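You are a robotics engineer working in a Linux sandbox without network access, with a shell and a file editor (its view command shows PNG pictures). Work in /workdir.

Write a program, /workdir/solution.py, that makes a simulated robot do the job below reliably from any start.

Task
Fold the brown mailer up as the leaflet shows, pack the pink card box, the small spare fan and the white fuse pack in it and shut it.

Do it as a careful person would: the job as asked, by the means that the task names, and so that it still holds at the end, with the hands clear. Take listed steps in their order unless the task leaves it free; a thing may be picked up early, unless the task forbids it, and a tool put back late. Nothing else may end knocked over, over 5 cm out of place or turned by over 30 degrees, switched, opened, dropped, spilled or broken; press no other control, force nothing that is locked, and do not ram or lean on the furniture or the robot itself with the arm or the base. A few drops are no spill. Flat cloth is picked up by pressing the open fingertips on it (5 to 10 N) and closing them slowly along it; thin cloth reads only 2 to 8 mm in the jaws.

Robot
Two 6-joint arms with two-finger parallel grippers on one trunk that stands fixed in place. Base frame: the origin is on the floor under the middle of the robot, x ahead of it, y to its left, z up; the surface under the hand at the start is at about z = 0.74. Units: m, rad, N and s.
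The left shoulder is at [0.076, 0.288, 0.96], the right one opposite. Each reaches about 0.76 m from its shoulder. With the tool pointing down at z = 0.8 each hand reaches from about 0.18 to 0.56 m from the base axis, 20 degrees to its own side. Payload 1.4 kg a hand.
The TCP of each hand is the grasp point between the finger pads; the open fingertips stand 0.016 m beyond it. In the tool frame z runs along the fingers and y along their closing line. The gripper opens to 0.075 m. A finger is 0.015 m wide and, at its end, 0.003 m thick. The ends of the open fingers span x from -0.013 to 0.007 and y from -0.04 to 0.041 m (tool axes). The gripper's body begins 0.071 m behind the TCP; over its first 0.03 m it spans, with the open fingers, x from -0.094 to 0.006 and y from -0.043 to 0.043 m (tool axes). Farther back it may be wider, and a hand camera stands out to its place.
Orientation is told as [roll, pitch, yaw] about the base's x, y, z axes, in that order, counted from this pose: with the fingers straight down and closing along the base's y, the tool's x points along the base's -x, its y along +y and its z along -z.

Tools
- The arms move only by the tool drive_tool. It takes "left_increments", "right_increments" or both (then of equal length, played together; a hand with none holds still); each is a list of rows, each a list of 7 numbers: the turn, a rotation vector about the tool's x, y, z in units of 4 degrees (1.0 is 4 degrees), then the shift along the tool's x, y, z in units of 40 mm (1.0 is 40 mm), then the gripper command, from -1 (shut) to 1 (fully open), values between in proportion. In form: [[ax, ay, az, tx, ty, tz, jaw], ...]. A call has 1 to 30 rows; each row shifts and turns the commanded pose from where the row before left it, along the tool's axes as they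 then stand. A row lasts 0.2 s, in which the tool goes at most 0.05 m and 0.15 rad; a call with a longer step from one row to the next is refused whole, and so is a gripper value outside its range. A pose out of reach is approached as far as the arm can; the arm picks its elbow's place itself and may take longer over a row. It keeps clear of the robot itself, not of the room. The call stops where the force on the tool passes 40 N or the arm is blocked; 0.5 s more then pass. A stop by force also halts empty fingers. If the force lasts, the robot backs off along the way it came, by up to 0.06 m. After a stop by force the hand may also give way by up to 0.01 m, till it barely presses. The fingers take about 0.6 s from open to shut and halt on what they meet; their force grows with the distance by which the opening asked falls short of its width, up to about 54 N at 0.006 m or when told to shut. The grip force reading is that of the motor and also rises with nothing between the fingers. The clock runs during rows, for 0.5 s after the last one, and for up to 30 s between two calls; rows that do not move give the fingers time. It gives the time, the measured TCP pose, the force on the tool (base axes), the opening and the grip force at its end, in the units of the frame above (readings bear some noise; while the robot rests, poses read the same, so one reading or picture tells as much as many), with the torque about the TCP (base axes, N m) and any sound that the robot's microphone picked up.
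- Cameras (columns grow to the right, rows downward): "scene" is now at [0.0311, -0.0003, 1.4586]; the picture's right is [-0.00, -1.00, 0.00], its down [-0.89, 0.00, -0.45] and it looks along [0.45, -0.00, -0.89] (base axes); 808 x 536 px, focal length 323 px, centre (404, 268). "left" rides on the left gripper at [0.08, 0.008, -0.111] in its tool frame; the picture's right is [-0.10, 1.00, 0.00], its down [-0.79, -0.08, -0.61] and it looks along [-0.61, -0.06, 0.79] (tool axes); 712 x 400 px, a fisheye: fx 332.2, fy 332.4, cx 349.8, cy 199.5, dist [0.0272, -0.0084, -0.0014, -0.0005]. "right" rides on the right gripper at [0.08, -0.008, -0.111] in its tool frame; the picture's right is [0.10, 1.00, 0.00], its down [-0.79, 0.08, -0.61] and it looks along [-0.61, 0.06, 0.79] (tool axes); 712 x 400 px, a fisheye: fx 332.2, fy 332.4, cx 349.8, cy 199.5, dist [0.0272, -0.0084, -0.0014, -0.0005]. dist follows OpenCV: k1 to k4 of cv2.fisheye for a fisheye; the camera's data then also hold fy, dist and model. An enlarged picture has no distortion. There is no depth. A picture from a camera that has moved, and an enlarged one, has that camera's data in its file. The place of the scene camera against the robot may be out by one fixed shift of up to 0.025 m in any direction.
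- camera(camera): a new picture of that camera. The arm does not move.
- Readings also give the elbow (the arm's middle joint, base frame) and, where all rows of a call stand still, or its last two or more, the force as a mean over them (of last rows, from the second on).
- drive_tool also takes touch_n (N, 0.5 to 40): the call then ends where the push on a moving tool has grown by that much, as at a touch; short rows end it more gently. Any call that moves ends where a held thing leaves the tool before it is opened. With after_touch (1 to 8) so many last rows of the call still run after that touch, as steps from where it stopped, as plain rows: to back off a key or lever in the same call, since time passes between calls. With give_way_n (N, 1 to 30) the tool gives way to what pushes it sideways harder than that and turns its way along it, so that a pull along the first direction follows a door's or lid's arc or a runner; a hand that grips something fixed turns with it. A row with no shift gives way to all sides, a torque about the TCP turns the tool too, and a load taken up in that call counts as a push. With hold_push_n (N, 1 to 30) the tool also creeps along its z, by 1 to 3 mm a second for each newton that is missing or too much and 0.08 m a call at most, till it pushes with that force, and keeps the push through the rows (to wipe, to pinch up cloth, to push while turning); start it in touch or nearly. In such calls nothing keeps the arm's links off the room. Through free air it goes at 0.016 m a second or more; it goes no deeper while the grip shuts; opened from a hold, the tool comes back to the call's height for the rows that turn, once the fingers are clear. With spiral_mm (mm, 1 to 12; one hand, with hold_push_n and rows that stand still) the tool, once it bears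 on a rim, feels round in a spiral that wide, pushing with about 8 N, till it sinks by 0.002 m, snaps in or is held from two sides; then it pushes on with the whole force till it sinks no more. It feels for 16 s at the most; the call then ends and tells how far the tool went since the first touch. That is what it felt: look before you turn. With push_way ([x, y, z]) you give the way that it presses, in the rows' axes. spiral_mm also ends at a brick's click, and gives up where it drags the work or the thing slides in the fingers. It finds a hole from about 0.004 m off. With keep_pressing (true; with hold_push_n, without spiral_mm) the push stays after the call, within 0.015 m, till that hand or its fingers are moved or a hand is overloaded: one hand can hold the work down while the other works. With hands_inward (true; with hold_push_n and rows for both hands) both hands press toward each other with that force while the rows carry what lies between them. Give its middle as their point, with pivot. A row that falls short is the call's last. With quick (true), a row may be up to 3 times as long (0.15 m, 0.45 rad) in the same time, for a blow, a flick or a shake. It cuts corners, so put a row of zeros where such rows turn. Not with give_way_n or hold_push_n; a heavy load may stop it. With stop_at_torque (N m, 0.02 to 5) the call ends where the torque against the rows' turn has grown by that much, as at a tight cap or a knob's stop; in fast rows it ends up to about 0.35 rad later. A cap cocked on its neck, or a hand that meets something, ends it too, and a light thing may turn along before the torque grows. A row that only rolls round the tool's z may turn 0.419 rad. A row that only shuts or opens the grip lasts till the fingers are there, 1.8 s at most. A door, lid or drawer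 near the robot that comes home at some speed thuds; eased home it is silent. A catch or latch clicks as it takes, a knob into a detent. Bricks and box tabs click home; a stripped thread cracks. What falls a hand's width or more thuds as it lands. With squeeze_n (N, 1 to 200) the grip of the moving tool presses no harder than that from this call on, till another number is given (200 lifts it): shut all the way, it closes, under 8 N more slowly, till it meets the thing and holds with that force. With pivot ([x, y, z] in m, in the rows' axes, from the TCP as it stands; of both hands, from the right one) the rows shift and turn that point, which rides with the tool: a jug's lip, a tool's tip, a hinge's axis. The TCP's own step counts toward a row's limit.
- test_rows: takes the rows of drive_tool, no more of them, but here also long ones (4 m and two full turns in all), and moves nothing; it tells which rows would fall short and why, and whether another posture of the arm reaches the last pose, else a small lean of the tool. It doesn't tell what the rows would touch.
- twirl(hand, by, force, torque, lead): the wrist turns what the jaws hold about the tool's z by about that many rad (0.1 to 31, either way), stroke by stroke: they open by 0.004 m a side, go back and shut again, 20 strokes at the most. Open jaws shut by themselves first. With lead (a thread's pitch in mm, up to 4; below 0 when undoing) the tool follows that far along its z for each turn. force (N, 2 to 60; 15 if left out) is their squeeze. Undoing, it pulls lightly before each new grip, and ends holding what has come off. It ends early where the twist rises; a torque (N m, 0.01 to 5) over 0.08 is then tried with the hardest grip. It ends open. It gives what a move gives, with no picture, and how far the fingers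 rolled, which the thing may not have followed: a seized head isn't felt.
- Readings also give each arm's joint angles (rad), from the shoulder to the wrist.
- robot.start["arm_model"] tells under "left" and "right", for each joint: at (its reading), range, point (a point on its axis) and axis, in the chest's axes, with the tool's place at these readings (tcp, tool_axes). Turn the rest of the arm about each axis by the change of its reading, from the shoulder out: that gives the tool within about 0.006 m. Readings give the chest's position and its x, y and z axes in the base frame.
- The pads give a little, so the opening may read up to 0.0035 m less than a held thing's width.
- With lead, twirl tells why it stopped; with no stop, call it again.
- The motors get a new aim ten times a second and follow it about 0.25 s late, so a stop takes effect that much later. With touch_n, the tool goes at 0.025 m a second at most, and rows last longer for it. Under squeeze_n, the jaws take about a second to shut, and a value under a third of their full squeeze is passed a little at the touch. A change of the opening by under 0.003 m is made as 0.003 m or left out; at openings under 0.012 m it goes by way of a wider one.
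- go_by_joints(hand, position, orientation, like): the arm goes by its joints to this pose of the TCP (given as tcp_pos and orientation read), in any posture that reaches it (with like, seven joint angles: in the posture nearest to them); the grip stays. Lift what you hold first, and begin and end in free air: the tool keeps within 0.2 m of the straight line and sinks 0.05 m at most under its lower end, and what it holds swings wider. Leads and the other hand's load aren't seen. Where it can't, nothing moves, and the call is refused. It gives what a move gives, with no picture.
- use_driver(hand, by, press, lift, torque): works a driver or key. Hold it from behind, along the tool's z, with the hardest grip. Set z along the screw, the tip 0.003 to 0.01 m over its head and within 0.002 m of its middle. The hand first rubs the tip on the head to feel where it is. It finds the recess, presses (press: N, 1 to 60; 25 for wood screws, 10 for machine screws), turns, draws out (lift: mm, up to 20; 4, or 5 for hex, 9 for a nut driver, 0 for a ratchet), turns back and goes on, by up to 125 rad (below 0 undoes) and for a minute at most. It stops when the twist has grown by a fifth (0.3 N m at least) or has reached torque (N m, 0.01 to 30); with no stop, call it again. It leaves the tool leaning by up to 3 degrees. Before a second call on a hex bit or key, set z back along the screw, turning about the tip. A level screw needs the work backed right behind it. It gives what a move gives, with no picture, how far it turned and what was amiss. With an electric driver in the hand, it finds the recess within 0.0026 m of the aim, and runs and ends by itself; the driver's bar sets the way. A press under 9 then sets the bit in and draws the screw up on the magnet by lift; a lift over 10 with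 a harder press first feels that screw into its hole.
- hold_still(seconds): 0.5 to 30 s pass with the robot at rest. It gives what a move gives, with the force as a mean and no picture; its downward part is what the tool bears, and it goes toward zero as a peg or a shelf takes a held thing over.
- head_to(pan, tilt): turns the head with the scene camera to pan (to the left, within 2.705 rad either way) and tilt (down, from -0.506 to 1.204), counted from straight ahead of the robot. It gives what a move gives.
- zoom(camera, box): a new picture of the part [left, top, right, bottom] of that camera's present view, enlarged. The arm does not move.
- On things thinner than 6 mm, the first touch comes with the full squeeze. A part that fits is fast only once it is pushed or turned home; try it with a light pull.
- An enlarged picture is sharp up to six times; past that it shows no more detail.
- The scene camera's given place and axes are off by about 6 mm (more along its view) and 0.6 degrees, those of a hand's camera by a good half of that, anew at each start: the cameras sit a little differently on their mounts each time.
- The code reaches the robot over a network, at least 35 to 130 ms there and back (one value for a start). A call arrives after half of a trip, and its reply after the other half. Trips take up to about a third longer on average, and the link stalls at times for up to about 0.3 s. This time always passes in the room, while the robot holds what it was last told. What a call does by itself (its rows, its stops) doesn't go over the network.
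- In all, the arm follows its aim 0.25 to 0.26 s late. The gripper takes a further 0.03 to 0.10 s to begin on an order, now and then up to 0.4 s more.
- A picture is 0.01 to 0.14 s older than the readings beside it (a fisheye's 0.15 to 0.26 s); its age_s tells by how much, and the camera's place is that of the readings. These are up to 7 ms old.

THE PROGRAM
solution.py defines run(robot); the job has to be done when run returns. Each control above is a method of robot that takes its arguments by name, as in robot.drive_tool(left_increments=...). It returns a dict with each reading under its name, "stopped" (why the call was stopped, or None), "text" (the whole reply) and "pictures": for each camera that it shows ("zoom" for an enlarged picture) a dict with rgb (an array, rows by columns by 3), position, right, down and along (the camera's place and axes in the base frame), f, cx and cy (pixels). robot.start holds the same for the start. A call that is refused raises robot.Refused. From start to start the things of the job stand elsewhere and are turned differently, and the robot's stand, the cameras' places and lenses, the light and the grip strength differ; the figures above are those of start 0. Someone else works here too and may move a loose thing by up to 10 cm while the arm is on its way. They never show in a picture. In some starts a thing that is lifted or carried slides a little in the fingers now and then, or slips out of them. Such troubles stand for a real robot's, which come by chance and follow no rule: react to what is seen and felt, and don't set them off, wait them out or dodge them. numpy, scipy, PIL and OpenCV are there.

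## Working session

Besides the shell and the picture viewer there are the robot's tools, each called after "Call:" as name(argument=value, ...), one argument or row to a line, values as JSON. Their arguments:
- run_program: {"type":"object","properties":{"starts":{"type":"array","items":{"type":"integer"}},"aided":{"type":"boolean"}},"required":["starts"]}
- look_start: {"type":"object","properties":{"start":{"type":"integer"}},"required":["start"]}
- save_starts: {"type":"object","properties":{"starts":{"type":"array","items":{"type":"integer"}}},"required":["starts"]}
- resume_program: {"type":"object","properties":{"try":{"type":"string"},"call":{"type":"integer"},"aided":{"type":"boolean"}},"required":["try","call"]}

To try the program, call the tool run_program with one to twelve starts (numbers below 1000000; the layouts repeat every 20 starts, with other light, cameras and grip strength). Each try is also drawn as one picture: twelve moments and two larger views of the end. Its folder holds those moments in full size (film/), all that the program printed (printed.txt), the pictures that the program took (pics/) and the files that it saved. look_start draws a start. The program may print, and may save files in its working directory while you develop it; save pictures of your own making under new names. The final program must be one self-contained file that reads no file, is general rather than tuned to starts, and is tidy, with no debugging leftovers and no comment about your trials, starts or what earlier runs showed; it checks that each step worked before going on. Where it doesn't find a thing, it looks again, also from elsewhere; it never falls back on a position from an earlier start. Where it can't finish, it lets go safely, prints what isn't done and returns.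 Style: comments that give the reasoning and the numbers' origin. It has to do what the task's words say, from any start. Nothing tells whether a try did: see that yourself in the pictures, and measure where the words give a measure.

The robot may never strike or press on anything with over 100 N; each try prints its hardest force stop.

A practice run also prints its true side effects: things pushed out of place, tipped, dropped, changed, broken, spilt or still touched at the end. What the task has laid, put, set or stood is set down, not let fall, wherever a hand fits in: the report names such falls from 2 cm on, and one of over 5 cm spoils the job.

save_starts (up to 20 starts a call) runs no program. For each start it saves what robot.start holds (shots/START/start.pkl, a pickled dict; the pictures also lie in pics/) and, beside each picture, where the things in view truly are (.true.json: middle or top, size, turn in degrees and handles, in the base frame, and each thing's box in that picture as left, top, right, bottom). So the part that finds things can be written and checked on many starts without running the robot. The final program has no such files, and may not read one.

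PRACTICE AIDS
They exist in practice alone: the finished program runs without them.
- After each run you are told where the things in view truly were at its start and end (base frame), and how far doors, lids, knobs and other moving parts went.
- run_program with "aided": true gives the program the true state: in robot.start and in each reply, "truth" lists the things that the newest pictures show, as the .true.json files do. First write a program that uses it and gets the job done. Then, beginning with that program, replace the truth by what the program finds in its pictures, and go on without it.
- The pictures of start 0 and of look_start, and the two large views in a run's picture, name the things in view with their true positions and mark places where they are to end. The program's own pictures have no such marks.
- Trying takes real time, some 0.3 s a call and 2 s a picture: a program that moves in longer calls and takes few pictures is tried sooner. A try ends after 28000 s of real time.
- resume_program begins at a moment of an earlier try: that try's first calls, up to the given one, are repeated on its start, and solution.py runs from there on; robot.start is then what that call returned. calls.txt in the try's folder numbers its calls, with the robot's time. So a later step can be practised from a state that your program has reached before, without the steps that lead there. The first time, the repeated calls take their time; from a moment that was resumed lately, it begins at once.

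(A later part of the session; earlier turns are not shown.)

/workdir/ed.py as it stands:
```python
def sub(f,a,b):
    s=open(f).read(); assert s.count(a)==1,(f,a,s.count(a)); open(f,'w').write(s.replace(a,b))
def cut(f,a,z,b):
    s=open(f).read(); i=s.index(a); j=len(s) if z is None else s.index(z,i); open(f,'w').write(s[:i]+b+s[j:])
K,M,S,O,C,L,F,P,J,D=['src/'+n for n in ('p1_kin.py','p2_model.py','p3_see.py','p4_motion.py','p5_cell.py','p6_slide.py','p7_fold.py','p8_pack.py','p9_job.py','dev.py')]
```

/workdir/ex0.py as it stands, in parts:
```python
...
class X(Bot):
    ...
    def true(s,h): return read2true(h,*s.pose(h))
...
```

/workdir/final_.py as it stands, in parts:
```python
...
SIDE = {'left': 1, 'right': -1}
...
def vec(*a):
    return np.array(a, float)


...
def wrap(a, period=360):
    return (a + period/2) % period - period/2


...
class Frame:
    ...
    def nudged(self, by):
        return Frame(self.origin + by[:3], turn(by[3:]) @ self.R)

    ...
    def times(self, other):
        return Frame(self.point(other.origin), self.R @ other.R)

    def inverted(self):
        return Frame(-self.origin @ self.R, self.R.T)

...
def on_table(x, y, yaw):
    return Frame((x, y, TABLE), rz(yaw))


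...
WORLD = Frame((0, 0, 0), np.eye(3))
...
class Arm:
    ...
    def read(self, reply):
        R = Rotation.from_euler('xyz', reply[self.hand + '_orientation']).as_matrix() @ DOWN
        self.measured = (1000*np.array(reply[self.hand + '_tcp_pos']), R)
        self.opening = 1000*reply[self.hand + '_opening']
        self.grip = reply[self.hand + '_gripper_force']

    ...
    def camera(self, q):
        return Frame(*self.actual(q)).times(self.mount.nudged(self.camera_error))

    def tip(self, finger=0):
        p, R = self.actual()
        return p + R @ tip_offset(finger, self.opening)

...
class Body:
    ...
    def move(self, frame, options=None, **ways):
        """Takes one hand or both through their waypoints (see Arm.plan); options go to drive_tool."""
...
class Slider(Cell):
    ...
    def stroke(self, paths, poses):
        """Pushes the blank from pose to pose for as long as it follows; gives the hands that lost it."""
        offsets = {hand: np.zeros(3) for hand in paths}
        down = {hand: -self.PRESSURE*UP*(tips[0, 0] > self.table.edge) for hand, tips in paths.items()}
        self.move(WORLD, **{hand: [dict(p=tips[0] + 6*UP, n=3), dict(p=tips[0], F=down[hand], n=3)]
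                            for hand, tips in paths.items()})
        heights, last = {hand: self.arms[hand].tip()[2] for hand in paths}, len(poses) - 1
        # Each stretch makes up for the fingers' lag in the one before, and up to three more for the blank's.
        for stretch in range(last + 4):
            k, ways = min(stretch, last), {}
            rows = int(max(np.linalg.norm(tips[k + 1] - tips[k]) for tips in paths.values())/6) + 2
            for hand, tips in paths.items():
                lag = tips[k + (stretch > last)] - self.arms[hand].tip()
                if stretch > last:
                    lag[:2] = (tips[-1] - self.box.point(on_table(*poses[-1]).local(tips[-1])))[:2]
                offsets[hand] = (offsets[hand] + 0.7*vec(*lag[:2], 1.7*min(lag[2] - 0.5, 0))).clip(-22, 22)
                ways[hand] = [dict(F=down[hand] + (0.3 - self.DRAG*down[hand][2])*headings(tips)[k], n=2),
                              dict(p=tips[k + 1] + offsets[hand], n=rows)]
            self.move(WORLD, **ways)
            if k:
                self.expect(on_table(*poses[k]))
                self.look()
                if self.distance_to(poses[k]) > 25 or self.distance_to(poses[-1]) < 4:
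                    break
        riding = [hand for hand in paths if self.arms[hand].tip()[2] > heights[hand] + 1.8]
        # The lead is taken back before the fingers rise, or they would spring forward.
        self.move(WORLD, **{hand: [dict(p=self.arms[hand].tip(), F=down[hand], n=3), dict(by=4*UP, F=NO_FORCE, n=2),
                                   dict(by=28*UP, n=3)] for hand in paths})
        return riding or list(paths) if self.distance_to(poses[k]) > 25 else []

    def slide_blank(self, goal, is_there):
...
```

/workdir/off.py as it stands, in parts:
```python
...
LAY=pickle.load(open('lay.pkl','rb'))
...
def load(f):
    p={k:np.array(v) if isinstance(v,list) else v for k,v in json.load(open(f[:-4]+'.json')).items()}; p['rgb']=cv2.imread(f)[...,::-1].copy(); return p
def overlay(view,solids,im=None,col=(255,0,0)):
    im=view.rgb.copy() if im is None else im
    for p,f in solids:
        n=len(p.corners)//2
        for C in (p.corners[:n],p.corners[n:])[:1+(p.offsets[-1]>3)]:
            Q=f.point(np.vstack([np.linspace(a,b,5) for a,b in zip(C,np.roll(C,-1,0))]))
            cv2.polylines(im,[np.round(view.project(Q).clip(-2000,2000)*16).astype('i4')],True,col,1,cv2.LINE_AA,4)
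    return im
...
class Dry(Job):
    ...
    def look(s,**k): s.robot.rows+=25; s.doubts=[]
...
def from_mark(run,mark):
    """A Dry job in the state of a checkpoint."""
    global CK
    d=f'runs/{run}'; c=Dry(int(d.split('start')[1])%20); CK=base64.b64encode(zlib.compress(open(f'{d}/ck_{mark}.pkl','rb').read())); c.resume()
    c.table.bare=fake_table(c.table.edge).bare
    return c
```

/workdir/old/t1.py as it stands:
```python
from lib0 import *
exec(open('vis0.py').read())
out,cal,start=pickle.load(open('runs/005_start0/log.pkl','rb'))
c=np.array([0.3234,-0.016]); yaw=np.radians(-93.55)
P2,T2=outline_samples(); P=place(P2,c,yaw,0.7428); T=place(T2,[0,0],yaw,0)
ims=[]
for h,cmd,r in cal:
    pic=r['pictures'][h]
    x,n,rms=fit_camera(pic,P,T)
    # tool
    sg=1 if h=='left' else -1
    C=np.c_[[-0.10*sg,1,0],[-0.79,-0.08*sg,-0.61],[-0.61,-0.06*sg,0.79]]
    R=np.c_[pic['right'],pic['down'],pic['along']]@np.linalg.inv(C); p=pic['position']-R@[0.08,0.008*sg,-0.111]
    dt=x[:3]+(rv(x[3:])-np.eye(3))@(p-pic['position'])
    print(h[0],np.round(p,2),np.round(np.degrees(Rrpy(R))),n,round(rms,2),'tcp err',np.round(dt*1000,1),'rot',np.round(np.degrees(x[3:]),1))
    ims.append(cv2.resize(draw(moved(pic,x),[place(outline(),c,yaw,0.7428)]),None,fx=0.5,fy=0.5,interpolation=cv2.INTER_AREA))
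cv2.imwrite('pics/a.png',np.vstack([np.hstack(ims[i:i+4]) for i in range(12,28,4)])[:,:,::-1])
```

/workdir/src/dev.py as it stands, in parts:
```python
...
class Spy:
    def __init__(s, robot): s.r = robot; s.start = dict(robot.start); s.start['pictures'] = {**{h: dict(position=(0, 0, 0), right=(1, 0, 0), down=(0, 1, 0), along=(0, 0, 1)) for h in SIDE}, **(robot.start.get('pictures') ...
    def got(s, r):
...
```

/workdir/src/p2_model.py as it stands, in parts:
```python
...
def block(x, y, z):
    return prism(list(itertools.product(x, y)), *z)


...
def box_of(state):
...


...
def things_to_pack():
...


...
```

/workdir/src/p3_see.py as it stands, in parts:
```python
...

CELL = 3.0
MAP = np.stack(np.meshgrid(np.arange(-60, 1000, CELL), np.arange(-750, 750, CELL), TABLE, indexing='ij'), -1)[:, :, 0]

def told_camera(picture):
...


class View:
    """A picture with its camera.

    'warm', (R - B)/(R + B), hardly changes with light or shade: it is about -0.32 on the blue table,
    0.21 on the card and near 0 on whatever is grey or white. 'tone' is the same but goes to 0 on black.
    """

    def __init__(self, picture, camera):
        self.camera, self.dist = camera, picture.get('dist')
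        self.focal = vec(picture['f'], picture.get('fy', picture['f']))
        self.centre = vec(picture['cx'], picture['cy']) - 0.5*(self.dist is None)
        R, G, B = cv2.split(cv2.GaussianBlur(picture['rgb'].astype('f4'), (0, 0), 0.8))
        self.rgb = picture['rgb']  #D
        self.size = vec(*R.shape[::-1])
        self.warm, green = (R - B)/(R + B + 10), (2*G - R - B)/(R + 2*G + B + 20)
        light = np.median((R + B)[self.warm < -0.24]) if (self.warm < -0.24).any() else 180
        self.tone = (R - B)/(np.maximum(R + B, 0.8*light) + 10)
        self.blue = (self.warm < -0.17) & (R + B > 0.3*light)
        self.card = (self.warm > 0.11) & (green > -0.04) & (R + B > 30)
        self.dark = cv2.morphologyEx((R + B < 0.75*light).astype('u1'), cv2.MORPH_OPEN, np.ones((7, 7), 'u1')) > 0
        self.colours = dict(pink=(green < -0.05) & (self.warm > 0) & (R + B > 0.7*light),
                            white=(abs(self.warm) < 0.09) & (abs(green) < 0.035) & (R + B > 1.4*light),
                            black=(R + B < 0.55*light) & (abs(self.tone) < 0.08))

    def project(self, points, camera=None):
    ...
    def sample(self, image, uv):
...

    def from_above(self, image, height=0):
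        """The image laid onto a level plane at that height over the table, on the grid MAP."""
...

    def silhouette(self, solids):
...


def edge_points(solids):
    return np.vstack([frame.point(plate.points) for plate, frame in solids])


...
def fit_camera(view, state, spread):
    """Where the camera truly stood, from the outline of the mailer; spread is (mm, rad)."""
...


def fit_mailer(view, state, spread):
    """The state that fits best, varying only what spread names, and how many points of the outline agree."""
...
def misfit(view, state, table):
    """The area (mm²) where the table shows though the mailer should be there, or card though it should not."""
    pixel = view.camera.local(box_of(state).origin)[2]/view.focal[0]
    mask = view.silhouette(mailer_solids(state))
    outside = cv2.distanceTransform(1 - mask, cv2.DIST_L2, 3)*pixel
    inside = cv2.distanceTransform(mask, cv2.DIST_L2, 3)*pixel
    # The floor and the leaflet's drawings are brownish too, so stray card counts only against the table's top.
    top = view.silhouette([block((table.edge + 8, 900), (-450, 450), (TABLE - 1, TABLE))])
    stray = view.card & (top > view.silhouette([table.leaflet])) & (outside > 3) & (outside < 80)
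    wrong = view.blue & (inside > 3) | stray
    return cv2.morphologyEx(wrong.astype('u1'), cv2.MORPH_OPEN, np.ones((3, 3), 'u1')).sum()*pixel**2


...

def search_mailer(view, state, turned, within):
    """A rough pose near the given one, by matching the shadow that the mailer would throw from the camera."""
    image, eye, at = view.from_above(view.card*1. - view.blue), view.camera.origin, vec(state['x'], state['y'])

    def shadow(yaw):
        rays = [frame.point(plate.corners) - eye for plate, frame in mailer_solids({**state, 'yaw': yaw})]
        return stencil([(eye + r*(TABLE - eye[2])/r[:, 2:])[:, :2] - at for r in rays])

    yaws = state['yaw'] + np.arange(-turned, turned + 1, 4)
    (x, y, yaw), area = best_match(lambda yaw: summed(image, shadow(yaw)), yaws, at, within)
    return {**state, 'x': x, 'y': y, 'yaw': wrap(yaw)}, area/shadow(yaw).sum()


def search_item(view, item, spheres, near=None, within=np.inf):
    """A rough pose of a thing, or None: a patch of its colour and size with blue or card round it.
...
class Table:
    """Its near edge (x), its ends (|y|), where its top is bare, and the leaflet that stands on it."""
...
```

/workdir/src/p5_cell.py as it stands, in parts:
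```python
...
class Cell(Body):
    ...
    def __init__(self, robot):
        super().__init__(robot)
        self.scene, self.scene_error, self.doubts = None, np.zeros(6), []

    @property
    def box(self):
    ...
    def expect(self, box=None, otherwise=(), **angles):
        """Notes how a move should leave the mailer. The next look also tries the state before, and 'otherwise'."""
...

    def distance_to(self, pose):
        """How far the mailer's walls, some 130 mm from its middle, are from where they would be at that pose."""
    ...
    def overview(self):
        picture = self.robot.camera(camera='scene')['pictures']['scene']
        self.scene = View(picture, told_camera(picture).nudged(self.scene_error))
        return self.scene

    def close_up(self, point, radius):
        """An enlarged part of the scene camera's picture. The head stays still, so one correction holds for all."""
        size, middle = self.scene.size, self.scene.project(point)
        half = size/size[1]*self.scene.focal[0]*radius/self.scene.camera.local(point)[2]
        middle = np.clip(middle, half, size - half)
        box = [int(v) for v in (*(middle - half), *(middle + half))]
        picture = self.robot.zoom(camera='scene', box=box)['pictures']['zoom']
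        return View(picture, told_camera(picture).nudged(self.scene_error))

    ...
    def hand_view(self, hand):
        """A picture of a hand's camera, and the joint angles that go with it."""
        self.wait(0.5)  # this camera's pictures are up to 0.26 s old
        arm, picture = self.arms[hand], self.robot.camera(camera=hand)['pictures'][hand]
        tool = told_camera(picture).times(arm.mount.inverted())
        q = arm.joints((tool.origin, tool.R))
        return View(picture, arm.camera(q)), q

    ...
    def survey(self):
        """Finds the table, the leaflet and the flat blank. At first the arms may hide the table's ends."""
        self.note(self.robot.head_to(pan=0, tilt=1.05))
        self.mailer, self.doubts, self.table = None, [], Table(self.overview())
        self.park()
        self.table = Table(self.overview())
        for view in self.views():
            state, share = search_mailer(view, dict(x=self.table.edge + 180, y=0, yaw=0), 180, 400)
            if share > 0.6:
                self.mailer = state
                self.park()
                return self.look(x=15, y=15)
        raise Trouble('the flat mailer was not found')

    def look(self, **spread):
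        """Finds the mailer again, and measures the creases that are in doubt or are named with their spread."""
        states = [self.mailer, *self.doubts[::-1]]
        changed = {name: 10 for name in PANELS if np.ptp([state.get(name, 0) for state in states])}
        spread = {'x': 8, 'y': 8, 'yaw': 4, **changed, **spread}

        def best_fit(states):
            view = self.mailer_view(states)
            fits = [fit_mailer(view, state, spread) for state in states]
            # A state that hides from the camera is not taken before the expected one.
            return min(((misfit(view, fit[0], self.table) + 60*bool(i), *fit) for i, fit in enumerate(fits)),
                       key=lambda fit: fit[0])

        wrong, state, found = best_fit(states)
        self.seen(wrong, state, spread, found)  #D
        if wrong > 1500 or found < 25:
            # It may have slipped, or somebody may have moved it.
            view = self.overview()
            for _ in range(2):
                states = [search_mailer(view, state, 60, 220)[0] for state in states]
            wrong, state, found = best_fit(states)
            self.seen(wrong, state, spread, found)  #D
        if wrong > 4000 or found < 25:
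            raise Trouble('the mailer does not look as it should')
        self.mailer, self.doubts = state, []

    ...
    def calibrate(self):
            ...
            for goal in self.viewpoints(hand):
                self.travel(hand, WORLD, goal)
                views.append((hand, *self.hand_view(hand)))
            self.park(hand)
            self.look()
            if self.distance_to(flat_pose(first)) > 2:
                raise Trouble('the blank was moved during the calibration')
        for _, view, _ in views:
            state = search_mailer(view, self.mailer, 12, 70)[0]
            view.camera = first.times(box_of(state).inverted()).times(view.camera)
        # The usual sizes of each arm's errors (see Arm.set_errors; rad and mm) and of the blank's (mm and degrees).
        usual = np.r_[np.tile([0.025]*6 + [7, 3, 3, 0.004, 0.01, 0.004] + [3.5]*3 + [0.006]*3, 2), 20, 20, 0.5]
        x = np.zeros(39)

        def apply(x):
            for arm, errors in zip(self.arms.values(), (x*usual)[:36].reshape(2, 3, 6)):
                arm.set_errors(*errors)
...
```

```bash
cd /workdir; cat > e_.py <<'E'
from ed import *
sub(S,'''    """A picture with its camera.

    'warm', (R - B)/(R + B), hardly changes with light or shade: it is about -0.32 on the blue table,
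    0.21 on the card and near 0 on whatever is grey or white. 'tone' is the same but goes to 0 on black.
    """

    def __init__(self, picture, camera):
''','''    """A picture with its camera; gains come from white_balance.

    'warm', (R - B)/(R + B), hardly changes with light or shade: it is about -0.32 on the blue table,
    0.21 on the card and near 0 on whatever is grey or white. 'tone' is the same but goes to 0 on black.
    """

    def __init__(self, picture, camera, gains=(1, 1, 1)):
''')
sub(S,'''        R, G, B = cv2.split(cv2.GaussianBlur(picture['rgb'].astype('f4'), (0, 0), 0.8))
        self.rgb = picture['rgb']  #D
''','''        # All channels are cut off alike, so that an overexposed white stays white.
        self.rgb = np.minimum(picture['rgb']*vec(*gains), 255*min(gains)).astype('f4')
        R, G, B = cv2.split(cv2.GaussianBlur(self.rgb, (0, 0), 0.8))
''')
sub(S,'''def edge_points(solids):''','''def white_balance(picture):
    """The gains that undo a camera's colour cast and exposure, by giving the table its mean colour."""
    view = View(picture, told_camera(picture))
    uv = view.project(MAP[(abs(MAP[..., 0] - 530) < 130) & (abs(MAP[..., 1]) < 450)])
    colours = view.sample(view.rgb, uv[((uv > 0) & (uv < view.size - 1)).all(1)][None])[0]
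    # Nothing that lies on this part of the table, or hides it, is as blue as the table itself.
    warmth = np.log((colours[:, 0] + 10)/(colours[:, 2] + 10))
    return TABLE_BLUE/np.median(colours[warmth < np.percentile(warmth, 5) + 0.12], 0)


def edge_points(solids):''')
sub(S,'''CELL = 3.0
''','''TABLE_BLUE = vec(62, 90, 125)  # as a camera without a cast sees it
CELL = 3.0
''')
sub(S,"stray = view.card & (top > view.silhouette([table.leaflet]))","stray = view.card & ~view.dark & (top > view.silhouette([table.leaflet]))")
sub(S,'''def search_mailer(view, state, turned, within):''','''def search_mailer(view, state, table, turned, within):''')
sub(S,'''    image, eye, at = view.from_above(view.card*1. - view.blue), view.camera.origin, vec(state['x'], state['y'])
''','''    image = view.from_above(view.card*1. - view.blue)
    image[MAP[..., 0] < table.edge] *= 0.3  # the floor may pass for card
    eye, at = view.camera.origin, vec(state['x'], state['y'])
''')
sub(C,'''        self.scene, self.scene_error, self.doubts = None, np.zeros(6), []
''','''        self.scene, self.scene_error, self.doubts = None, np.zeros(6), []
        self.gains = {camera: white_balance(picture) for camera, picture in robot.start['pictures'].items()}
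''')
sub(C,"self.scene = View(picture, told_camera(picture).nudged(self.scene_error))","self.scene = View(picture, told_camera(picture).nudged(self.scene_error), self.gains['scene'])")
sub(C,"return View(picture, told_camera(picture).nudged(self.scene_error))","return View(picture, told_camera(picture).nudged(self.scene_error), self.gains['scene'])")
sub(C,"return View(picture, arm.camera(q)), q","return View(picture, arm.camera(q), self.gains[hand]), q")
sub(C,"search_mailer(view, dict(x=self.table.edge + 180, y=0, yaw=0), 180, 400)","search_mailer(view, dict(x=self.table.edge + 180, y=0, yaw=0), self.table, 180, 400)")
sub(C,"search_mailer(view, self.mailer, 12, 70)","search_mailer(view, self.mailer, self.table, 12, 70)")
sub(C,'''                states = [search_mailer(view, state, 60, 220)[0] for state in states]
            wrong, state, found = best_fit(states)
''','''                states = [search_mailer(view, state, self.table, 60, 220)[0] for state in states]
            wrong, state, found = min((wrong, state, found), best_fit(states), key=lambda fit: (fit[2] < 25, fit[0]))
''')
sub(L,'''        # Each stretch makes up for the fingers' lag in the one before, and up to three more for the blank's.
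        for stretch in range(last + 4):
''','''        # Each stretch makes up for the fingers' lag in the one before, and up to two more for the blank's.
        for stretch in range(last + 3):
''')
sub(L,'''            self.move(WORLD, **ways)
            if k:
                self.expect(on_table(*poses[k]))
                self.look()
                if self.distance_to(poses[k]) > 25 or self.distance_to(poses[-1]) < 4:
                    break
''','''            self.move(WORLD, **ways)
            if k:
                self.expect(on_table(*poses[k]))
                self.look()
                # A tip that is left far behind sticks to the table, and more lead would only wedge it there.
                stuck = [hand for hand, tips in paths.items()
                         if np.linalg.norm((tips[k + 1] - self.arms[hand].tip())[:2]) > 18]
                if stuck or self.distance_to(poses[k]) > 25 or self.distance_to(poses[-1]) < 4:
                    break
''')
sub(L,'''        return riding or list(paths) if self.distance_to(poses[k]) > 25 else []
''','''        return stuck or (riding or list(paths) if self.distance_to(poses[k]) > 25 else [])
''')
sub(D,"s.start['pictures'] = {**{h: dict(position=(0, 0, 0), right=(1, 0, 0), down=(0, 1, 0), along=(0, 0, 1)) for h in SIDE}, **(robot.start.get('pictures') or {})}; ","")
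sub('off.py','im=view.rgb.copy() if','im=view.rgb.clip(0,255).astype("u1") if')
E
python3 e_.py; cat src/exp.py; cat > t14.py <<'E'
exec(open('off.py').read())
def say(*a): pass
np.set_printoptions(precision=2)
seen,_=pickle.load(open('cams.pkl','rb')); R={}; I=[]
for n,d in sorted(seen.items()):
    for c in ('scene','left','right'):
        p=load(f'{d}/pics/000_{c}.png')
        try: g=white_balance(p)
        except Exception as e: print(n,c,'ERR',e); continue
        v=View(p,told_camera(p),g); sl=np.s_[420:470,330:480] if c=='scene' else np.s_[335:395,250:460]
        tab=v.silhouette([block((400,660),(-400,400),(739,740))])>0 if c=='scene' else np.ones(v.warm.shape,bool)
        R[n,c]=[g.mean(),np.median(v.warm[sl]),np.median(v.warm[v.blue&tab]),np.median(v.warm[v.card&tab&~v.dark]) if (v.card&tab&~v.dark).sum()>300 else np.nan]
        if d.startswith('shots'):
            T=json.load(open(f'{d}/pics/000_{c}.true.json')); T=T if isinstance(T,list) else T.get('things',T)
            for t in T:
                for it in things_to_pack():
                    if t['name']==it.name:
                        it.pose=vec(*(1000*np.array(t['centre'][:2])),t['yaw']); l,tp,r,b=[int(x) for x in t['box']]
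                        if min(l,tp)>0 and c=='scene':
                            v0=View(p,told_camera(p)); I.append((it.colour,n,v.colours[it.colour][tp:b+1,l:r+1].mean(),v0.colours[it.colour][tp:b+1,l:r+1].mean()))
for cs in (('scene',),('left','right')):
    K=[k for k in R if k[1] in cs]; A=np.array([R[k] for k in K]); print(cs,len(K))
    for j,nm in enumerate('gain grey blue card'.split()):
        o=[i for i in np.argsort(A[:,j]) if not np.isnan(A[i,j])]
        print(f'  {nm:8s}',np.nanpercentile(A[:,j],[5,50,95]),'lo',*[f'{K[i][0]}{K[i][1][0]}:{A[i,j]:.2f}' for i in o[:3]],'hi',*[f'{K[i][0]}{K[i][1][0]}:{A[i,j]:.2f}' for i in o[-4:]])
for col in ('pink','black','white'):
    A=sorted([i for i in I if i[0]==col],key=lambda i:i[2]); print(col,len(A),np.median([i[2:] for i in A],0),*[f'{i[1]}:{i[2]:.2f}/{i[3]:.2f}' for i in A[:14]])
E
python3 t14.py
```

```text
def run(robot):
    job = Job(Spy(robot))
    try: job.do()
    except Exception: say(traceback.format_exc())Traceback (most recent call last):
  File "/workdir/t14.py", line 18, in <module>
    it.pose=vec(*(1000*np.array(t['centre'][:2])),t['yaw']); l,tp,r,b=[int(x) for x in t['box']]
                                                                                       ~^^^^^^^
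KeyError: 'box'
```

```bash
cd /workdir; python3 -c "
import json; T=json.load(open('shots/207/pics/000_scene.true.json')); T=T if isinstance(T,list) else T['things']; print([t for t in T if 'pink' in t['name']])"
```

```text
[{'name': 'pink card box', 'centre': [0.396, -0.326, 0.748], 'size': [0.07, 0.045, 0.016], 'yaw': 34.0, 'tilt': 0, 'foot_top_z': [0.74, 0.756], 'box': [564, 333, 608, 374]}]
```

```bash
cd /workdir; sed -i "s/if t\['name'\]==it.name:/if t['name']==it.name and 'box' in t:/" t14.py; python3 t14.py
```

```text
('scene',) 136
  gain     [0.79 0.99 1.21] lo 207s:0.67 233s:0.71 238s:0.72 hi 6s:1.27 221s:1.29 232s:1.31 26s:1.34
  grey     [-0.03 -0.01  0.01] lo 0s:-0.03 15s:-0.03 229s:-0.03 hi 286s:0.03 237s:0.04 249s:0.04 202s:0.05
  blue     [-0.32 -0.32 -0.31] lo 5s:-0.33 216s:-0.33 25s:-0.32 hi 263s:-0.31 293s:-0.31 53s:-0.31 213s:-0.30
  card     [0.19 0.21 0.23] lo 207s:0.17 15s:0.17 222s:0.17 hi 221s:0.23 235s:0.23 45s:0.23 26s:0.23
('left', 'right') 272
  gain     [0.73 0.95 1.17] lo 213l:0.57 15r:0.62 201r:0.62 hi 261r:1.27 279l:1.35 280r:1.35 26r:1.45
  grey     [-0.01  0.01  0.03] lo 273r:-0.03 222r:-0.03 213l:-0.02 hi 54l:0.04 271r:0.04 279l:0.05 54r:0.08
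  blue     [-0.32 -0.31 -0.31] lo 2l:-0.33 53r:-0.33 226l:-0.33 hi 289r:-0.30 16l:-0.30 291r:-0.30 229r:-0.30
  card     [0.19 0.21 0.23] lo 15r:0.15 213l:0.16 222r:0.17 hi 202r:0.24 223r:0.24 280r:0.25 26r:0.25
pink 111 [0.41 0.41] 288:0.15/0.14 270:0.16/0.14 207:0.16/0.29 208:0.21/0.23 243:0.25/0.25 15:0.25/0.30 215:0.28/0.27 221:0.28/0.25 233:0.30/0.33 246:0.30/0.22 269:0.30/0.34 268:0.30/0.32 0:0.31/0.35 285:0.34/0.40
black 114 [0.39 0.39] 247:0.04/0.04 262:0.23/0.20 11:0.25/0.21 211:0.26/0.25 238:0.26/0.26 18:0.28/0.28 278:0.29/0.30 298:0.30/0.30 218:0.30/0.28 212:0.30/0.31 251:0.30/0.33 270:0.30/0.29 231:0.31/0.25 232:0.31/0.31
white 107 [0.49 0.48] 207:0.10/0.10 244:0.10/0.10 6:0.10/0.09 200:0.16/0.17 208:0.17/0.17 204:0.21/0.22 296:0.23/0.24 267:0.24/0.24 231:0.25/0.24 261:0.26/0.26 225:0.27/0.27 227:0.28/0.28 247:0.32/0.32 266:0.32/0.32
```

```bash
cd /workdir; cat > t_.py <<'E'
exec(open('off.py').read())
ims=[];ms=[]
for col,n in (('pink',207),('pink',288),('pink',270),('pink',15),('pink',238),('white',207),('white',244),('white',6),('black',247),('black',238)):
    p=load(f'shots/{n}/pics/000_scene.png'); v=View(p,told_camera(p),white_balance(p))
    T=json.load(open(f'shots/{n}/pics/000_scene.true.json')); T=T if isinstance(T,list) else T['things']
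    t=[t for t in T if {'pink':'pink','white':'fuse','black':'fan'}[col] in t['name']][0]; l,tp,r,b=t['box']; cx,cy=(l+r)//2,(tp+b)//2; sl=np.s_[cy-28:cy+28,cx-28:cx+28]
    im=v.rgb.clip(0,255).astype('u1'); a=im[sl].copy(); im[v.colours[col]]=(0,255,0); im[v.card]=(255,0,0)
    ims.append(np.vstack([a,im[sl]]))
    if col=='pink':
        c=v.rgb[sl].reshape(-1,3); g=(2*c[:,1]-c[:,0]-c[:,2])/(c.sum(1)+c[:,1]+20); k=g<np.percentile(g,6); print(n,np.median(c[k],0),np.median(g[k]),np.median(v.warm[sl].ravel()[k]), np.median(p['rgb'][sl].reshape(-1,3)[k],0))
cv2.imwrite('pics/a.png',cv2.resize(np.hstack(ims),None,fx=2.5,fy=2.5,interpolation=cv2.INTER_NEAREST)[...,::-1])
E
python3 t_.py
```

```text
207 [74.3 54.8 70.5] -0.12001011 0.028375532 [115.  80. 102.]
288 [64.1 57.1 71.4] -0.093287334 0.03650785 [60. 56. 69.]
270 [105.9  83.8 101.2] -0.07422005 0.052606575 [109.  89. 107.]
15 [92.9 69.7 87.9] -0.10400787 0.059144866 [126.  88. 104.]Traceback (most recent call last):
  File "/workdir/t_.py", line 6, in <module>
    t=[t for t in T if {'pink':'pink','white':'fuse','black':'fan'}[col] in t['name']][0]; l,tp,r,b=t['box']; cx,cy=(l+r)//2,(tp+b)//2; sl=np.s_[cy-28:cy+28,cx-28:cx+28]
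                                                                                                    ~^^^^^^^
KeyError: 'box'
```

View /workdir/pics/a.png

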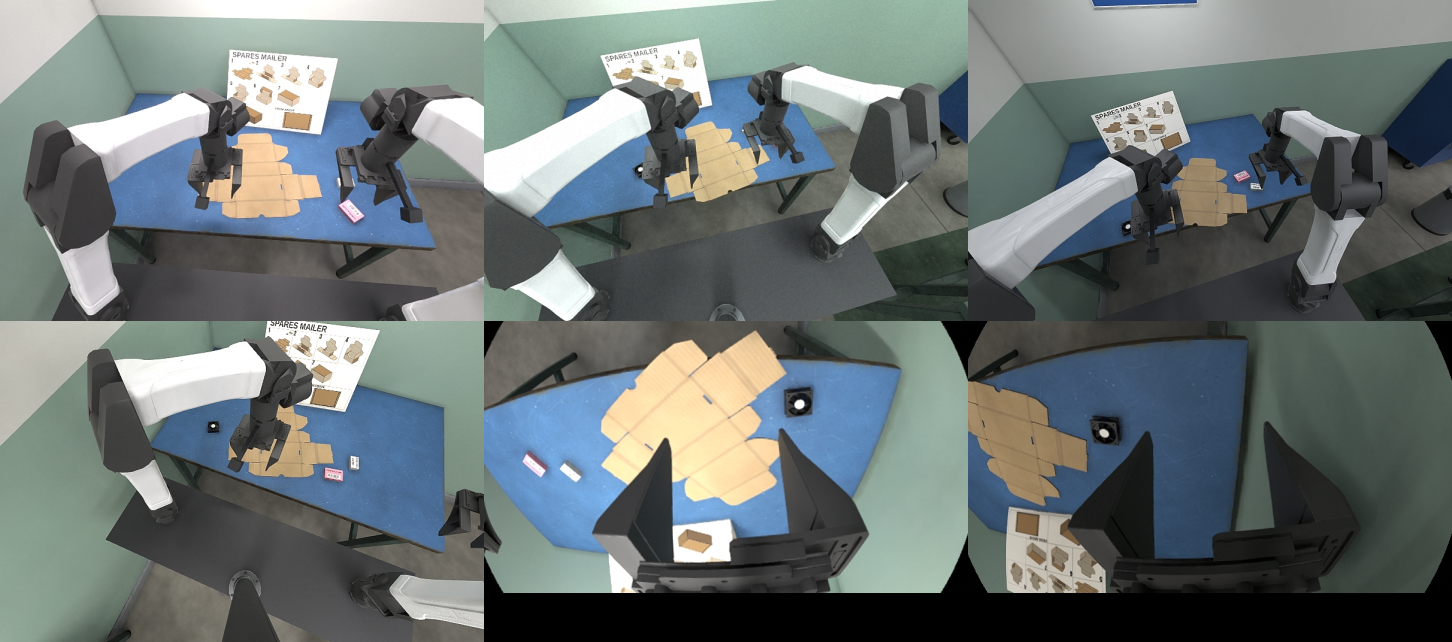

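```bash
cd /workdir; sed -i "s/('pink',238)/('pink',233)/" t_.py; python3 t_.py
```

```text
207 [74.3 54.8 70.5] -0.12001011 0.028375532 [115.  80. 102.]
288 [64.1 57.1 71.4] -0.093287334 0.03650785 [60. 56. 69.]
270 [105.9  83.8 101.2] -0.07422005 0.052606575 [109.  89. 107.]
15 [92.9 69.7 87.9] -0.10400787 0.059144866 [126.  88. 104.]
233 [83.1 58.6 71.7] -0.12489981 0.05859083 [120.  82.  98.]
```

View /workdir/pics/a.png

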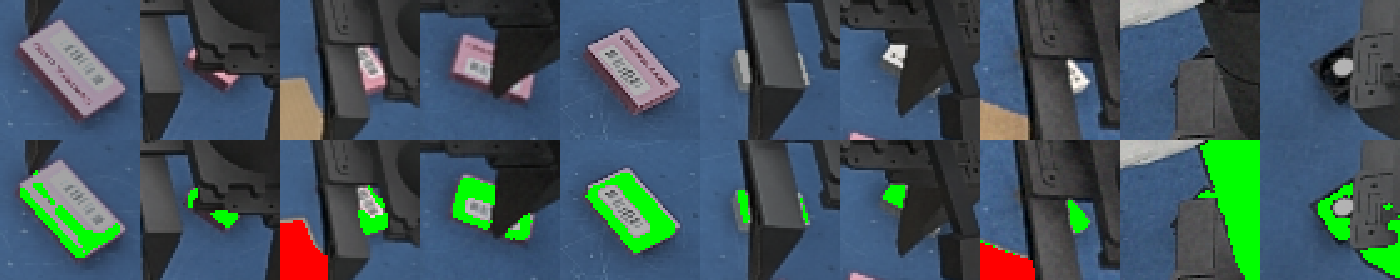

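```bash
cd /workdir; cat > e_.py <<'E'
from ed import *
sub(S,"pink=(green < -0.05) & (self.warm > 0) &","pink=(green < -0.035) & (self.warm > -0.02) &")
sub(D,"s.start = dict(robot.start); ","s.start = dict(robot.start); s.start['pictures'] = {**{h: dict(position=(0, 0, 0), right=(1, 0, 0), down=(0, 1, 0), along=(0, 0, 1)) for h in SIDE}, **(robot.start.get('pictures') or {})}; ")
open(D,'a').write("_wb = white_balance\ndef white_balance(p): return _wb(p) if 'rgb' in p else np.ones(3)\n")
E
python3 e_.py; cat > t_.py <<'E'
exec(open('off.py').read())
d='runs/086_start55'; c=from_mark('086_start55','s2'); g=white_balance(load(d+'/pics/000_scene.png'))
for z,s,st in (('279',"280",dict(x=478,y=-3,yaw=171)),('300','301',dict(x=474,y=30,yaw=172)),('343','344',dict(x=467,y=41,yaw=171)),('365','366',dict(x=470,y=44,yaw=170))):
    V=[View(p,told_camera(p).nudged(c.scene_error),g) for p in (load(f'{d}/pics/{z}_zoom.png'),load(f'{d}/pics/{s}_scene.png'))]
    f,n=fit_mailer(V[0],st,dict(x=8,y=8,yaw=4)); print(z,round(misfit(V[0],f,c.table)),n,search_mailer(V[1],st,c.table,60,220))
d='runs/086_start54'; p=load(d+'/pics/009_scene.png'); v=View(p,told_camera(p),white_balance(load(d+'/pics/000_scene.png'))); T=Table(v); st=dict(x=479,y=37,yaw=-71)
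for h in SIDE:
    g=white_balance(load(d+f'/pics/000_{h}.png')); o=[]
    for f in sorted(glob.glob(d+f'/pics/*_{h}.png'))[1:15]:
        p=load(f); v=View(p,told_camera(p),g); s=search_mailer(v,st,T,12,70)[0]; v.camera=box_of(st).times(box_of(s).inverted()).times(v.camera); o.append(int(fit_camera(v,st,(15,0.06))[2].sum()))
    print(h,g,o)
# survey's search on all parked overviews
o=[]
for d in sorted(glob.glob('runs/08[456]*')):
    f=sorted(glob.glob(d+'/pics/*_scene.png'))[3]; p=load(f); v=View(p,told_camera(p),white_balance(load(d+'/pics/000_scene.png'))); T=Table(v)
    s,share=search_mailer(v,dict(x=T.edge+180,y=0,yaw=0),T,180,400); L=LAY[int(d.split('start')[1])%20]
    r=[search_item(v,it,np.zeros((0,4))) for it in things_to_pack()] if 0 else None
    o.append((round(float(share),2),round(float(np.hypot(s['x']-L['blank']['x'],s['y']-L['blank']['y']))),round(float(wrap(s['yaw']-L['blank']['yaw']))),round(float(T.edge-L['edge']))))
print(o)
E
python3 t_.py; python3 t1.py 14 | tail -5
```

```text
279 75 270 ({'x': np.float64(477.0), 'y': np.float64(-3.0), 'yaw': np.float64(171.0)}, np.float64(0.8635828099778047))
300 0 237 ({'x': np.float64(474.0), 'y': np.float64(30.0), 'yaw': np.float64(172.0)}, np.float64(0.4690350604684223))
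343 0 209 ({'x': np.float64(465.0), 'y': np.float64(42.0), 'yaw': np.float64(171.0)}, np.float64(0.3969592986528607))
365 84 211 ({'x': np.float64(468.0), 'y': np.float64(45.0), 'yaw': np.float64(170.0)}, np.float64(0.44186444925056445))
left [1.1 1.1 1.1] [228, 187, 211, 352, 226, 288, 187, 295, 307, 304, 289, 187, 297, 213]
right [0.8 1.1 1.4] [270, 215, 272, 271, 235, 294, 271, 270, 284, 200, 178, 301, 278, 318]
[(0.89, 12, 2, 4), (0.91, 10, 2, -4), (0.91, 9, -2, 0), (0.94, 19, 1, 4), (0.92, 16, -2, 6), (0.95, 20, -1, 10), (0.81, 11, -1, -16), (0.93, 22, 0, 18), (0.93, 4, 0, -2), (0.87, 20, 1, -6), (0.95, 5, 0, -2), (0.95, 19, 1, 12), (0.91, 10, 2, -4), (0.94, 20, 1, 4), (0.81, 11, -1, -16), (0.93, 4, 0, -2), (0.94, 14, 0, 0), (0.92, 19, 2, 4), (0.93, 10, 1, -6), (0.94, 15, 1, 8), (0.92, 12, 1, 8), (0.91, 4, -1, 2), (0.93, 3, 1, -8), (0.96, 13, 2, 4), (0.91, 10, 2, -4), (0.93, 3, 1, -8), (0.88, 13, 2, -12), (0.89, 21, 1, 16), (0.96, 17, 1, 4), (0.94, 16, 0, 8), (0.92, 15, 1, -20), (0.97, 15, -1, 4), (0.89, 17, -2, -10), (0.94, 7, -1, 2), (0.81, 17, -1, 0), (0.95, 16, 0, 6)]
   held [454.9 -10.  -72. ]
14 fold the left wing 2 76 ql:26@sweep 156 f1.5 walls:27@sweep 156 f1.5 qr:28@sweep 156 f1.5 hands:41@sweep 140 f1.5
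   held [ 461.9   -0.1 -136. ]
14 bend the tuck 2 76 qr:18@tuck 124 stand:25@tuck 124 walls:27@carried hands:163@lid preset
14 shut the lid 1 52 qr:26@lid preset walls:27@pressed stand:58@pressed hands:226@lid [ 60 116] [-0. -0.  0.]
```

Call:
save_starts(
  starts=[300,301,302,303,304,305,306,307,308,309,310,311,312,313,314,315,316,317,318,319],
)

```text
shots/300: start.pkl, pics/000_scene.true.json, pics/000_right.true.json, pics/000_left.true.json
shots/301: start.pkl, pics/000_scene.true.json, pics/000_right.true.json, pics/000_left.true.json
shots/302: start.pkl, pics/000_scene.true.json, pics/000_right.true.json, pics/000_left.true.json
shots/303: start.pkl, pics/000_scene.true.json, pics/000_right.true.json, pics/000_left.true.json
shots/304: start.pkl, pics/000_scene.true.json, pics/000_right.true.json, pics/000_left.true.json
shots/305: start.pkl, pics/000_scene.true.json, pics/000_right.true.json, pics/000_left.true.json
shots/306: start.pkl, pics/000_scene.true.json, pics/000_right.true.json, pics/000_left.true.json
shots/307: start.pkl, pics/000_scene.true.json, pics/000_right.true.json, pics/000_left.true.json
shots/308: start.pkl, pics/000_scene.true.json, pics/000_right.true.json, pics/000_left.true.json
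shots/309: start.pkl, pics/000_scene.true.json, pics/000_right.true.json, pics/000_left.true.json
shots/310: start.pkl, pics/000_scene.true.json, pics/000_right.true.json, pics/000_left.true.json
shots/311: start.pkl, pics/000_scene.true.json, pics/000_right.true.json, pics/000_left.true.json
shots/312: start.pkl, pics/000_scene.true.json, pics/000_right.true.json, pics/000_left.true.json
shots/313: start.pkl, pics/000_scene.true.json, pics/000_right.true.json, pics/000_left.true.json
shots/314: start.pkl, pics/000_scene.true.json, pics/000_right.true.json, pics/000_left.true.json
shots/315: start.pkl, pics/000_scene.true.json, pics/000_right.true.json, pics/000_left.true.json
shots/316: start.pkl, pics/000_scene.true.json, pics/000_right.true.json, pics/000_left.true.json
shots/317: start.pkl, pics/000_scene.true.json, pics/000_right.true.json, pics/000_left.true.json
shots/318: start.pkl, pics/000_scene.true.json, pics/000_right.true.json, pics/000_left.true.json
shots/319: start.pkl, pics/000_scene.true.json, pics/000_right.true.json, pics/000_left.true.json
```

Call:
save_starts(
  starts=[320,321,322,323,324,325,326,327,328,329,330,331,332,333,334,335,336,337,338,339],
)

```text
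shots/320: start.pkl, pics/000_scene.true.json, pics/000_right.true.json, pics/000_left.true.json
shots/321: start.pkl, pics/000_scene.true.json, pics/000_right.true.json, pics/000_left.true.json
shots/322: start.pkl, pics/000_scene.true.json, pics/000_right.true.json, pics/000_left.true.json
shots/323: start.pkl, pics/000_scene.true.json, pics/000_right.true.json, pics/000_left.true.json
shots/324: start.pkl, pics/000_scene.true.json, pics/000_right.true.json, pics/000_left.true.json
shots/325: start.pkl, pics/000_scene.true.json, pics/000_right.true.json, pics/000_left.true.json
shots/326: start.pkl, pics/000_scene.true.json, pics/000_right.true.json, pics/000_left.true.json
shots/327: start.pkl, pics/000_scene.true.json, pics/000_right.true.json, pics/000_left.true.json
shots/328: start.pkl, pics/000_scene.true.json, pics/000_right.true.json, pics/000_left.true.json
shots/329: start.pkl, pics/000_scene.true.json, pics/000_right.true.json, pics/000_left.true.json
shots/330: start.pkl, pics/000_scene.true.json, pics/000_right.true.json, pics/000_left.true.json
shots/331: start.pkl, pics/000_scene.true.json, pics/000_right.true.json, pics/000_left.true.json
shots/332: start.pkl, pics/000_scene.true.json, pics/000_right.true.json, pics/000_left.true.json
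shots/333: start.pkl, pics/000_scene.true.json, pics/000_right.true.json, pics/000_left.true.json
shots/334: start.pkl, pics/000_scene.true.json, pics/000_right.true.json, pics/000_left.true.json
shots/335: start.pkl, pics/000_scene.true.json, pics/000_right.true.json, pics/000_left.true.json
shots/336: start.pkl, pics/000_scene.true.json, pics/000_right.true.json, pics/000_left.true.json
shots/337: start.pkl, pics/000_scene.true.json, pics/000_right.true.json, pics/000_left.true.json
shots/338: start.pkl, pics/000_scene.true.json, pics/000_right.true.json, pics/000_left.true.json
shots/339: start.pkl, pics/000_scene.true.json, pics/000_right.true.json, pics/000_left.true.json
```

Call:
save_starts(
  starts=[340,341,342,343,344,345,346,347,348,349,350,351,352,353,354,355,356,357,358,359],
)

```text
shots/340: start.pkl, pics/000_scene.true.json, pics/000_right.true.json, pics/000_left.true.json
shots/341: start.pkl, pics/000_scene.true.json, pics/000_right.true.json, pics/000_left.true.json
shots/342: start.pkl, pics/000_scene.true.json, pics/000_right.true.json, pics/000_left.true.json
shots/343: start.pkl, pics/000_scene.true.json, pics/000_right.true.json, pics/000_left.true.json
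shots/344: start.pkl, pics/000_scene.true.json, pics/000_right.true.json, pics/000_left.true.json
shots/345: start.pkl, pics/000_scene.true.json, pics/000_right.true.json, pics/000_left.true.json
shots/346: start.pkl, pics/000_scene.true.json, pics/000_right.true.json, pics/000_left.true.json
shots/347: start.pkl, pics/000_scene.true.json, pics/000_right.true.json, pics/000_left.true.json
shots/348: start.pkl, pics/000_scene.true.json, pics/000_right.true.json, pics/000_left.true.json
shots/349: start.pkl, pics/000_scene.true.json, pics/000_right.true.json, pics/000_left.true.json
shots/350: start.pkl, pics/000_scene.true.json, pics/000_right.true.json, pics/000_left.true.json
shots/351: start.pkl, pics/000_scene.true.json, pics/000_right.true.json, pics/000_left.true.json
shots/352: start.pkl, pics/000_scene.true.json, pics/000_right.true.json, pics/000_left.true.json
shots/353: start.pkl, pics/000_scene.true.json, pics/000_right.true.json, pics/000_left.true.json
shots/354: start.pkl, pics/000_scene.true.json, pics/000_right.true.json, pics/000_left.true.json
shots/355: start.pkl, pics/000_scene.true.json, pics/000_right.true.json, pics/000_left.true.json
shots/356: start.pkl, pics/000_scene.true.json, pics/000_right.true.json, pics/000_left.true.json
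shots/357: start.pkl, pics/000_scene.true.json, pics/000_right.true.json, pics/000_left.true.json
shots/358: start.pkl, pics/000_scene.true.json, pics/000_right.true.json, pics/000_left.true.json
shots/359: start.pkl, pics/000_scene.true.json, pics/000_right.true.json, pics/000_left.true.json
```

Call:
save_starts(
  starts=[360,361,362,363,364,365,366,367,368,369,370,371,372,373,374,375,376,377,378,379],
)

```text
shots/360: start.pkl, pics/000_scene.true.json, pics/000_right.true.json, pics/000_left.true.json
shots/361: start.pkl, pics/000_scene.true.json, pics/000_right.true.json, pics/000_left.true.json
shots/362: start.pkl, pics/000_scene.true.json, pics/000_right.true.json, pics/000_left.true.json
shots/363: start.pkl, pics/000_scene.true.json, pics/000_right.true.json, pics/000_left.true.json
shots/364: start.pkl, pics/000_scene.true.json, pics/000_right.true.json, pics/000_left.true.json
shots/365: start.pkl, pics/000_scene.true.json, pics/000_right.true.json, pics/000_left.true.json
shots/366: start.pkl, pics/000_scene.true.json, pics/000_right.true.json, pics/000_left.true.json
shots/367: start.pkl, pics/000_scene.true.json, pics/000_right.true.json, pics/000_left.true.json
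shots/368: start.pkl, pics/000_scene.true.json, pics/000_right.true.json, pics/000_left.true.json
shots/369: start.pkl, pics/000_scene.true.json, pics/000_right.true.json, pics/000_left.true.json
shots/370: start.pkl, pics/000_scene.true.json, pics/000_right.true.json, pics/000_left.true.json
shots/371: start.pkl, pics/000_scene.true.json, pics/000_right.true.json, pics/000_left.true.json
shots/372: start.pkl, pics/000_scene.true.json, pics/000_right.true.json, pics/000_left.true.json
shots/373: start.pkl, pics/000_scene.true.json, pics/000_right.true.json, pics/000_left.true.json
shots/374: start.pkl, pics/000_scene.true.json, pics/000_right.true.json, pics/000_left.true.json
shots/375: start.pkl, pics/000_scene.true.json, pics/000_right.true.json, pics/000_left.true.json
shots/376: start.pkl, pics/000_scene.true.json, pics/000_right.true.json, pics/000_left.true.json
shots/377: start.pkl, pics/000_scene.true.json, pics/000_right.true.json, pics/000_left.true.json
shots/378: start.pkl, pics/000_scene.true.json, pics/000_right.true.json, pics/000_left.true.json
shots/379: start.pkl, pics/000_scene.true.json, pics/000_right.true.json, pics/000_left.true.json
```

Call:
save_starts(
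  starts=[380,381,382,383,384,385,386,387,388,389,390,391,392,393,394,395,396,397,398,399],
)

```text
shots/380: start.pkl, pics/000_scene.true.json, pics/000_right.true.json, pics/000_left.true.json
shots/381: start.pkl, pics/000_scene.true.json, pics/000_right.true.json, pics/000_left.true.json
shots/382: start.pkl, pics/000_scene.true.json, pics/000_right.true.json, pics/000_left.true.json
shots/383: start.pkl, pics/000_scene.true.json, pics/000_right.true.json, pics/000_left.true.json
shots/384: start.pkl, pics/000_scene.true.json, pics/000_right.true.json, pics/000_left.true.json
shots/385: start.pkl, pics/000_scene.true.json, pics/000_right.true.json, pics/000_left.true.json
shots/386: start.pkl, pics/000_scene.true.json, pics/000_right.true.json, pics/000_left.true.json
shots/387: start.pkl, pics/000_scene.true.json, pics/000_right.true.json, pics/000_left.true.json
shots/388: start.pkl, pics/000_scene.true.json, pics/000_right.true.json, pics/000_left.true.json
shots/389: start.pkl, pics/000_scene.true.json, pics/000_right.true.json, pics/000_left.true.json
shots/390: start.pkl, pics/000_scene.true.json, pics/000_right.true.json, pics/000_left.true.json
shots/391: start.pkl, pics/000_scene.true.json, pics/000_right.true.json, pics/000_left.true.json
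shots/392: start.pkl, pics/000_scene.true.json, pics/000_right.true.json, pics/000_left.true.json
shots/393: start.pkl, pics/000_scene.true.json, pics/000_right.true.json, pics/000_left.true.json
shots/394: start.pkl, pics/000_scene.true.json, pics/000_right.true.json, pics/000_left.true.json
shots/395: start.pkl, pics/000_scene.true.json, pics/000_right.true.json, pics/000_left.true.json
shots/396: start.pkl, pics/000_scene.true.json, pics/000_right.true.json, pics/000_left.true.json
shots/397: start.pkl, pics/000_scene.true.json, pics/000_right.true.json, pics/000_left.true.json
shots/398: start.pkl, pics/000_scene.true.json, pics/000_right.true.json, pics/000_left.true.json
shots/399: start.pkl, pics/000_scene.true.json, pics/000_right.true.json, pics/000_left.true.json
```

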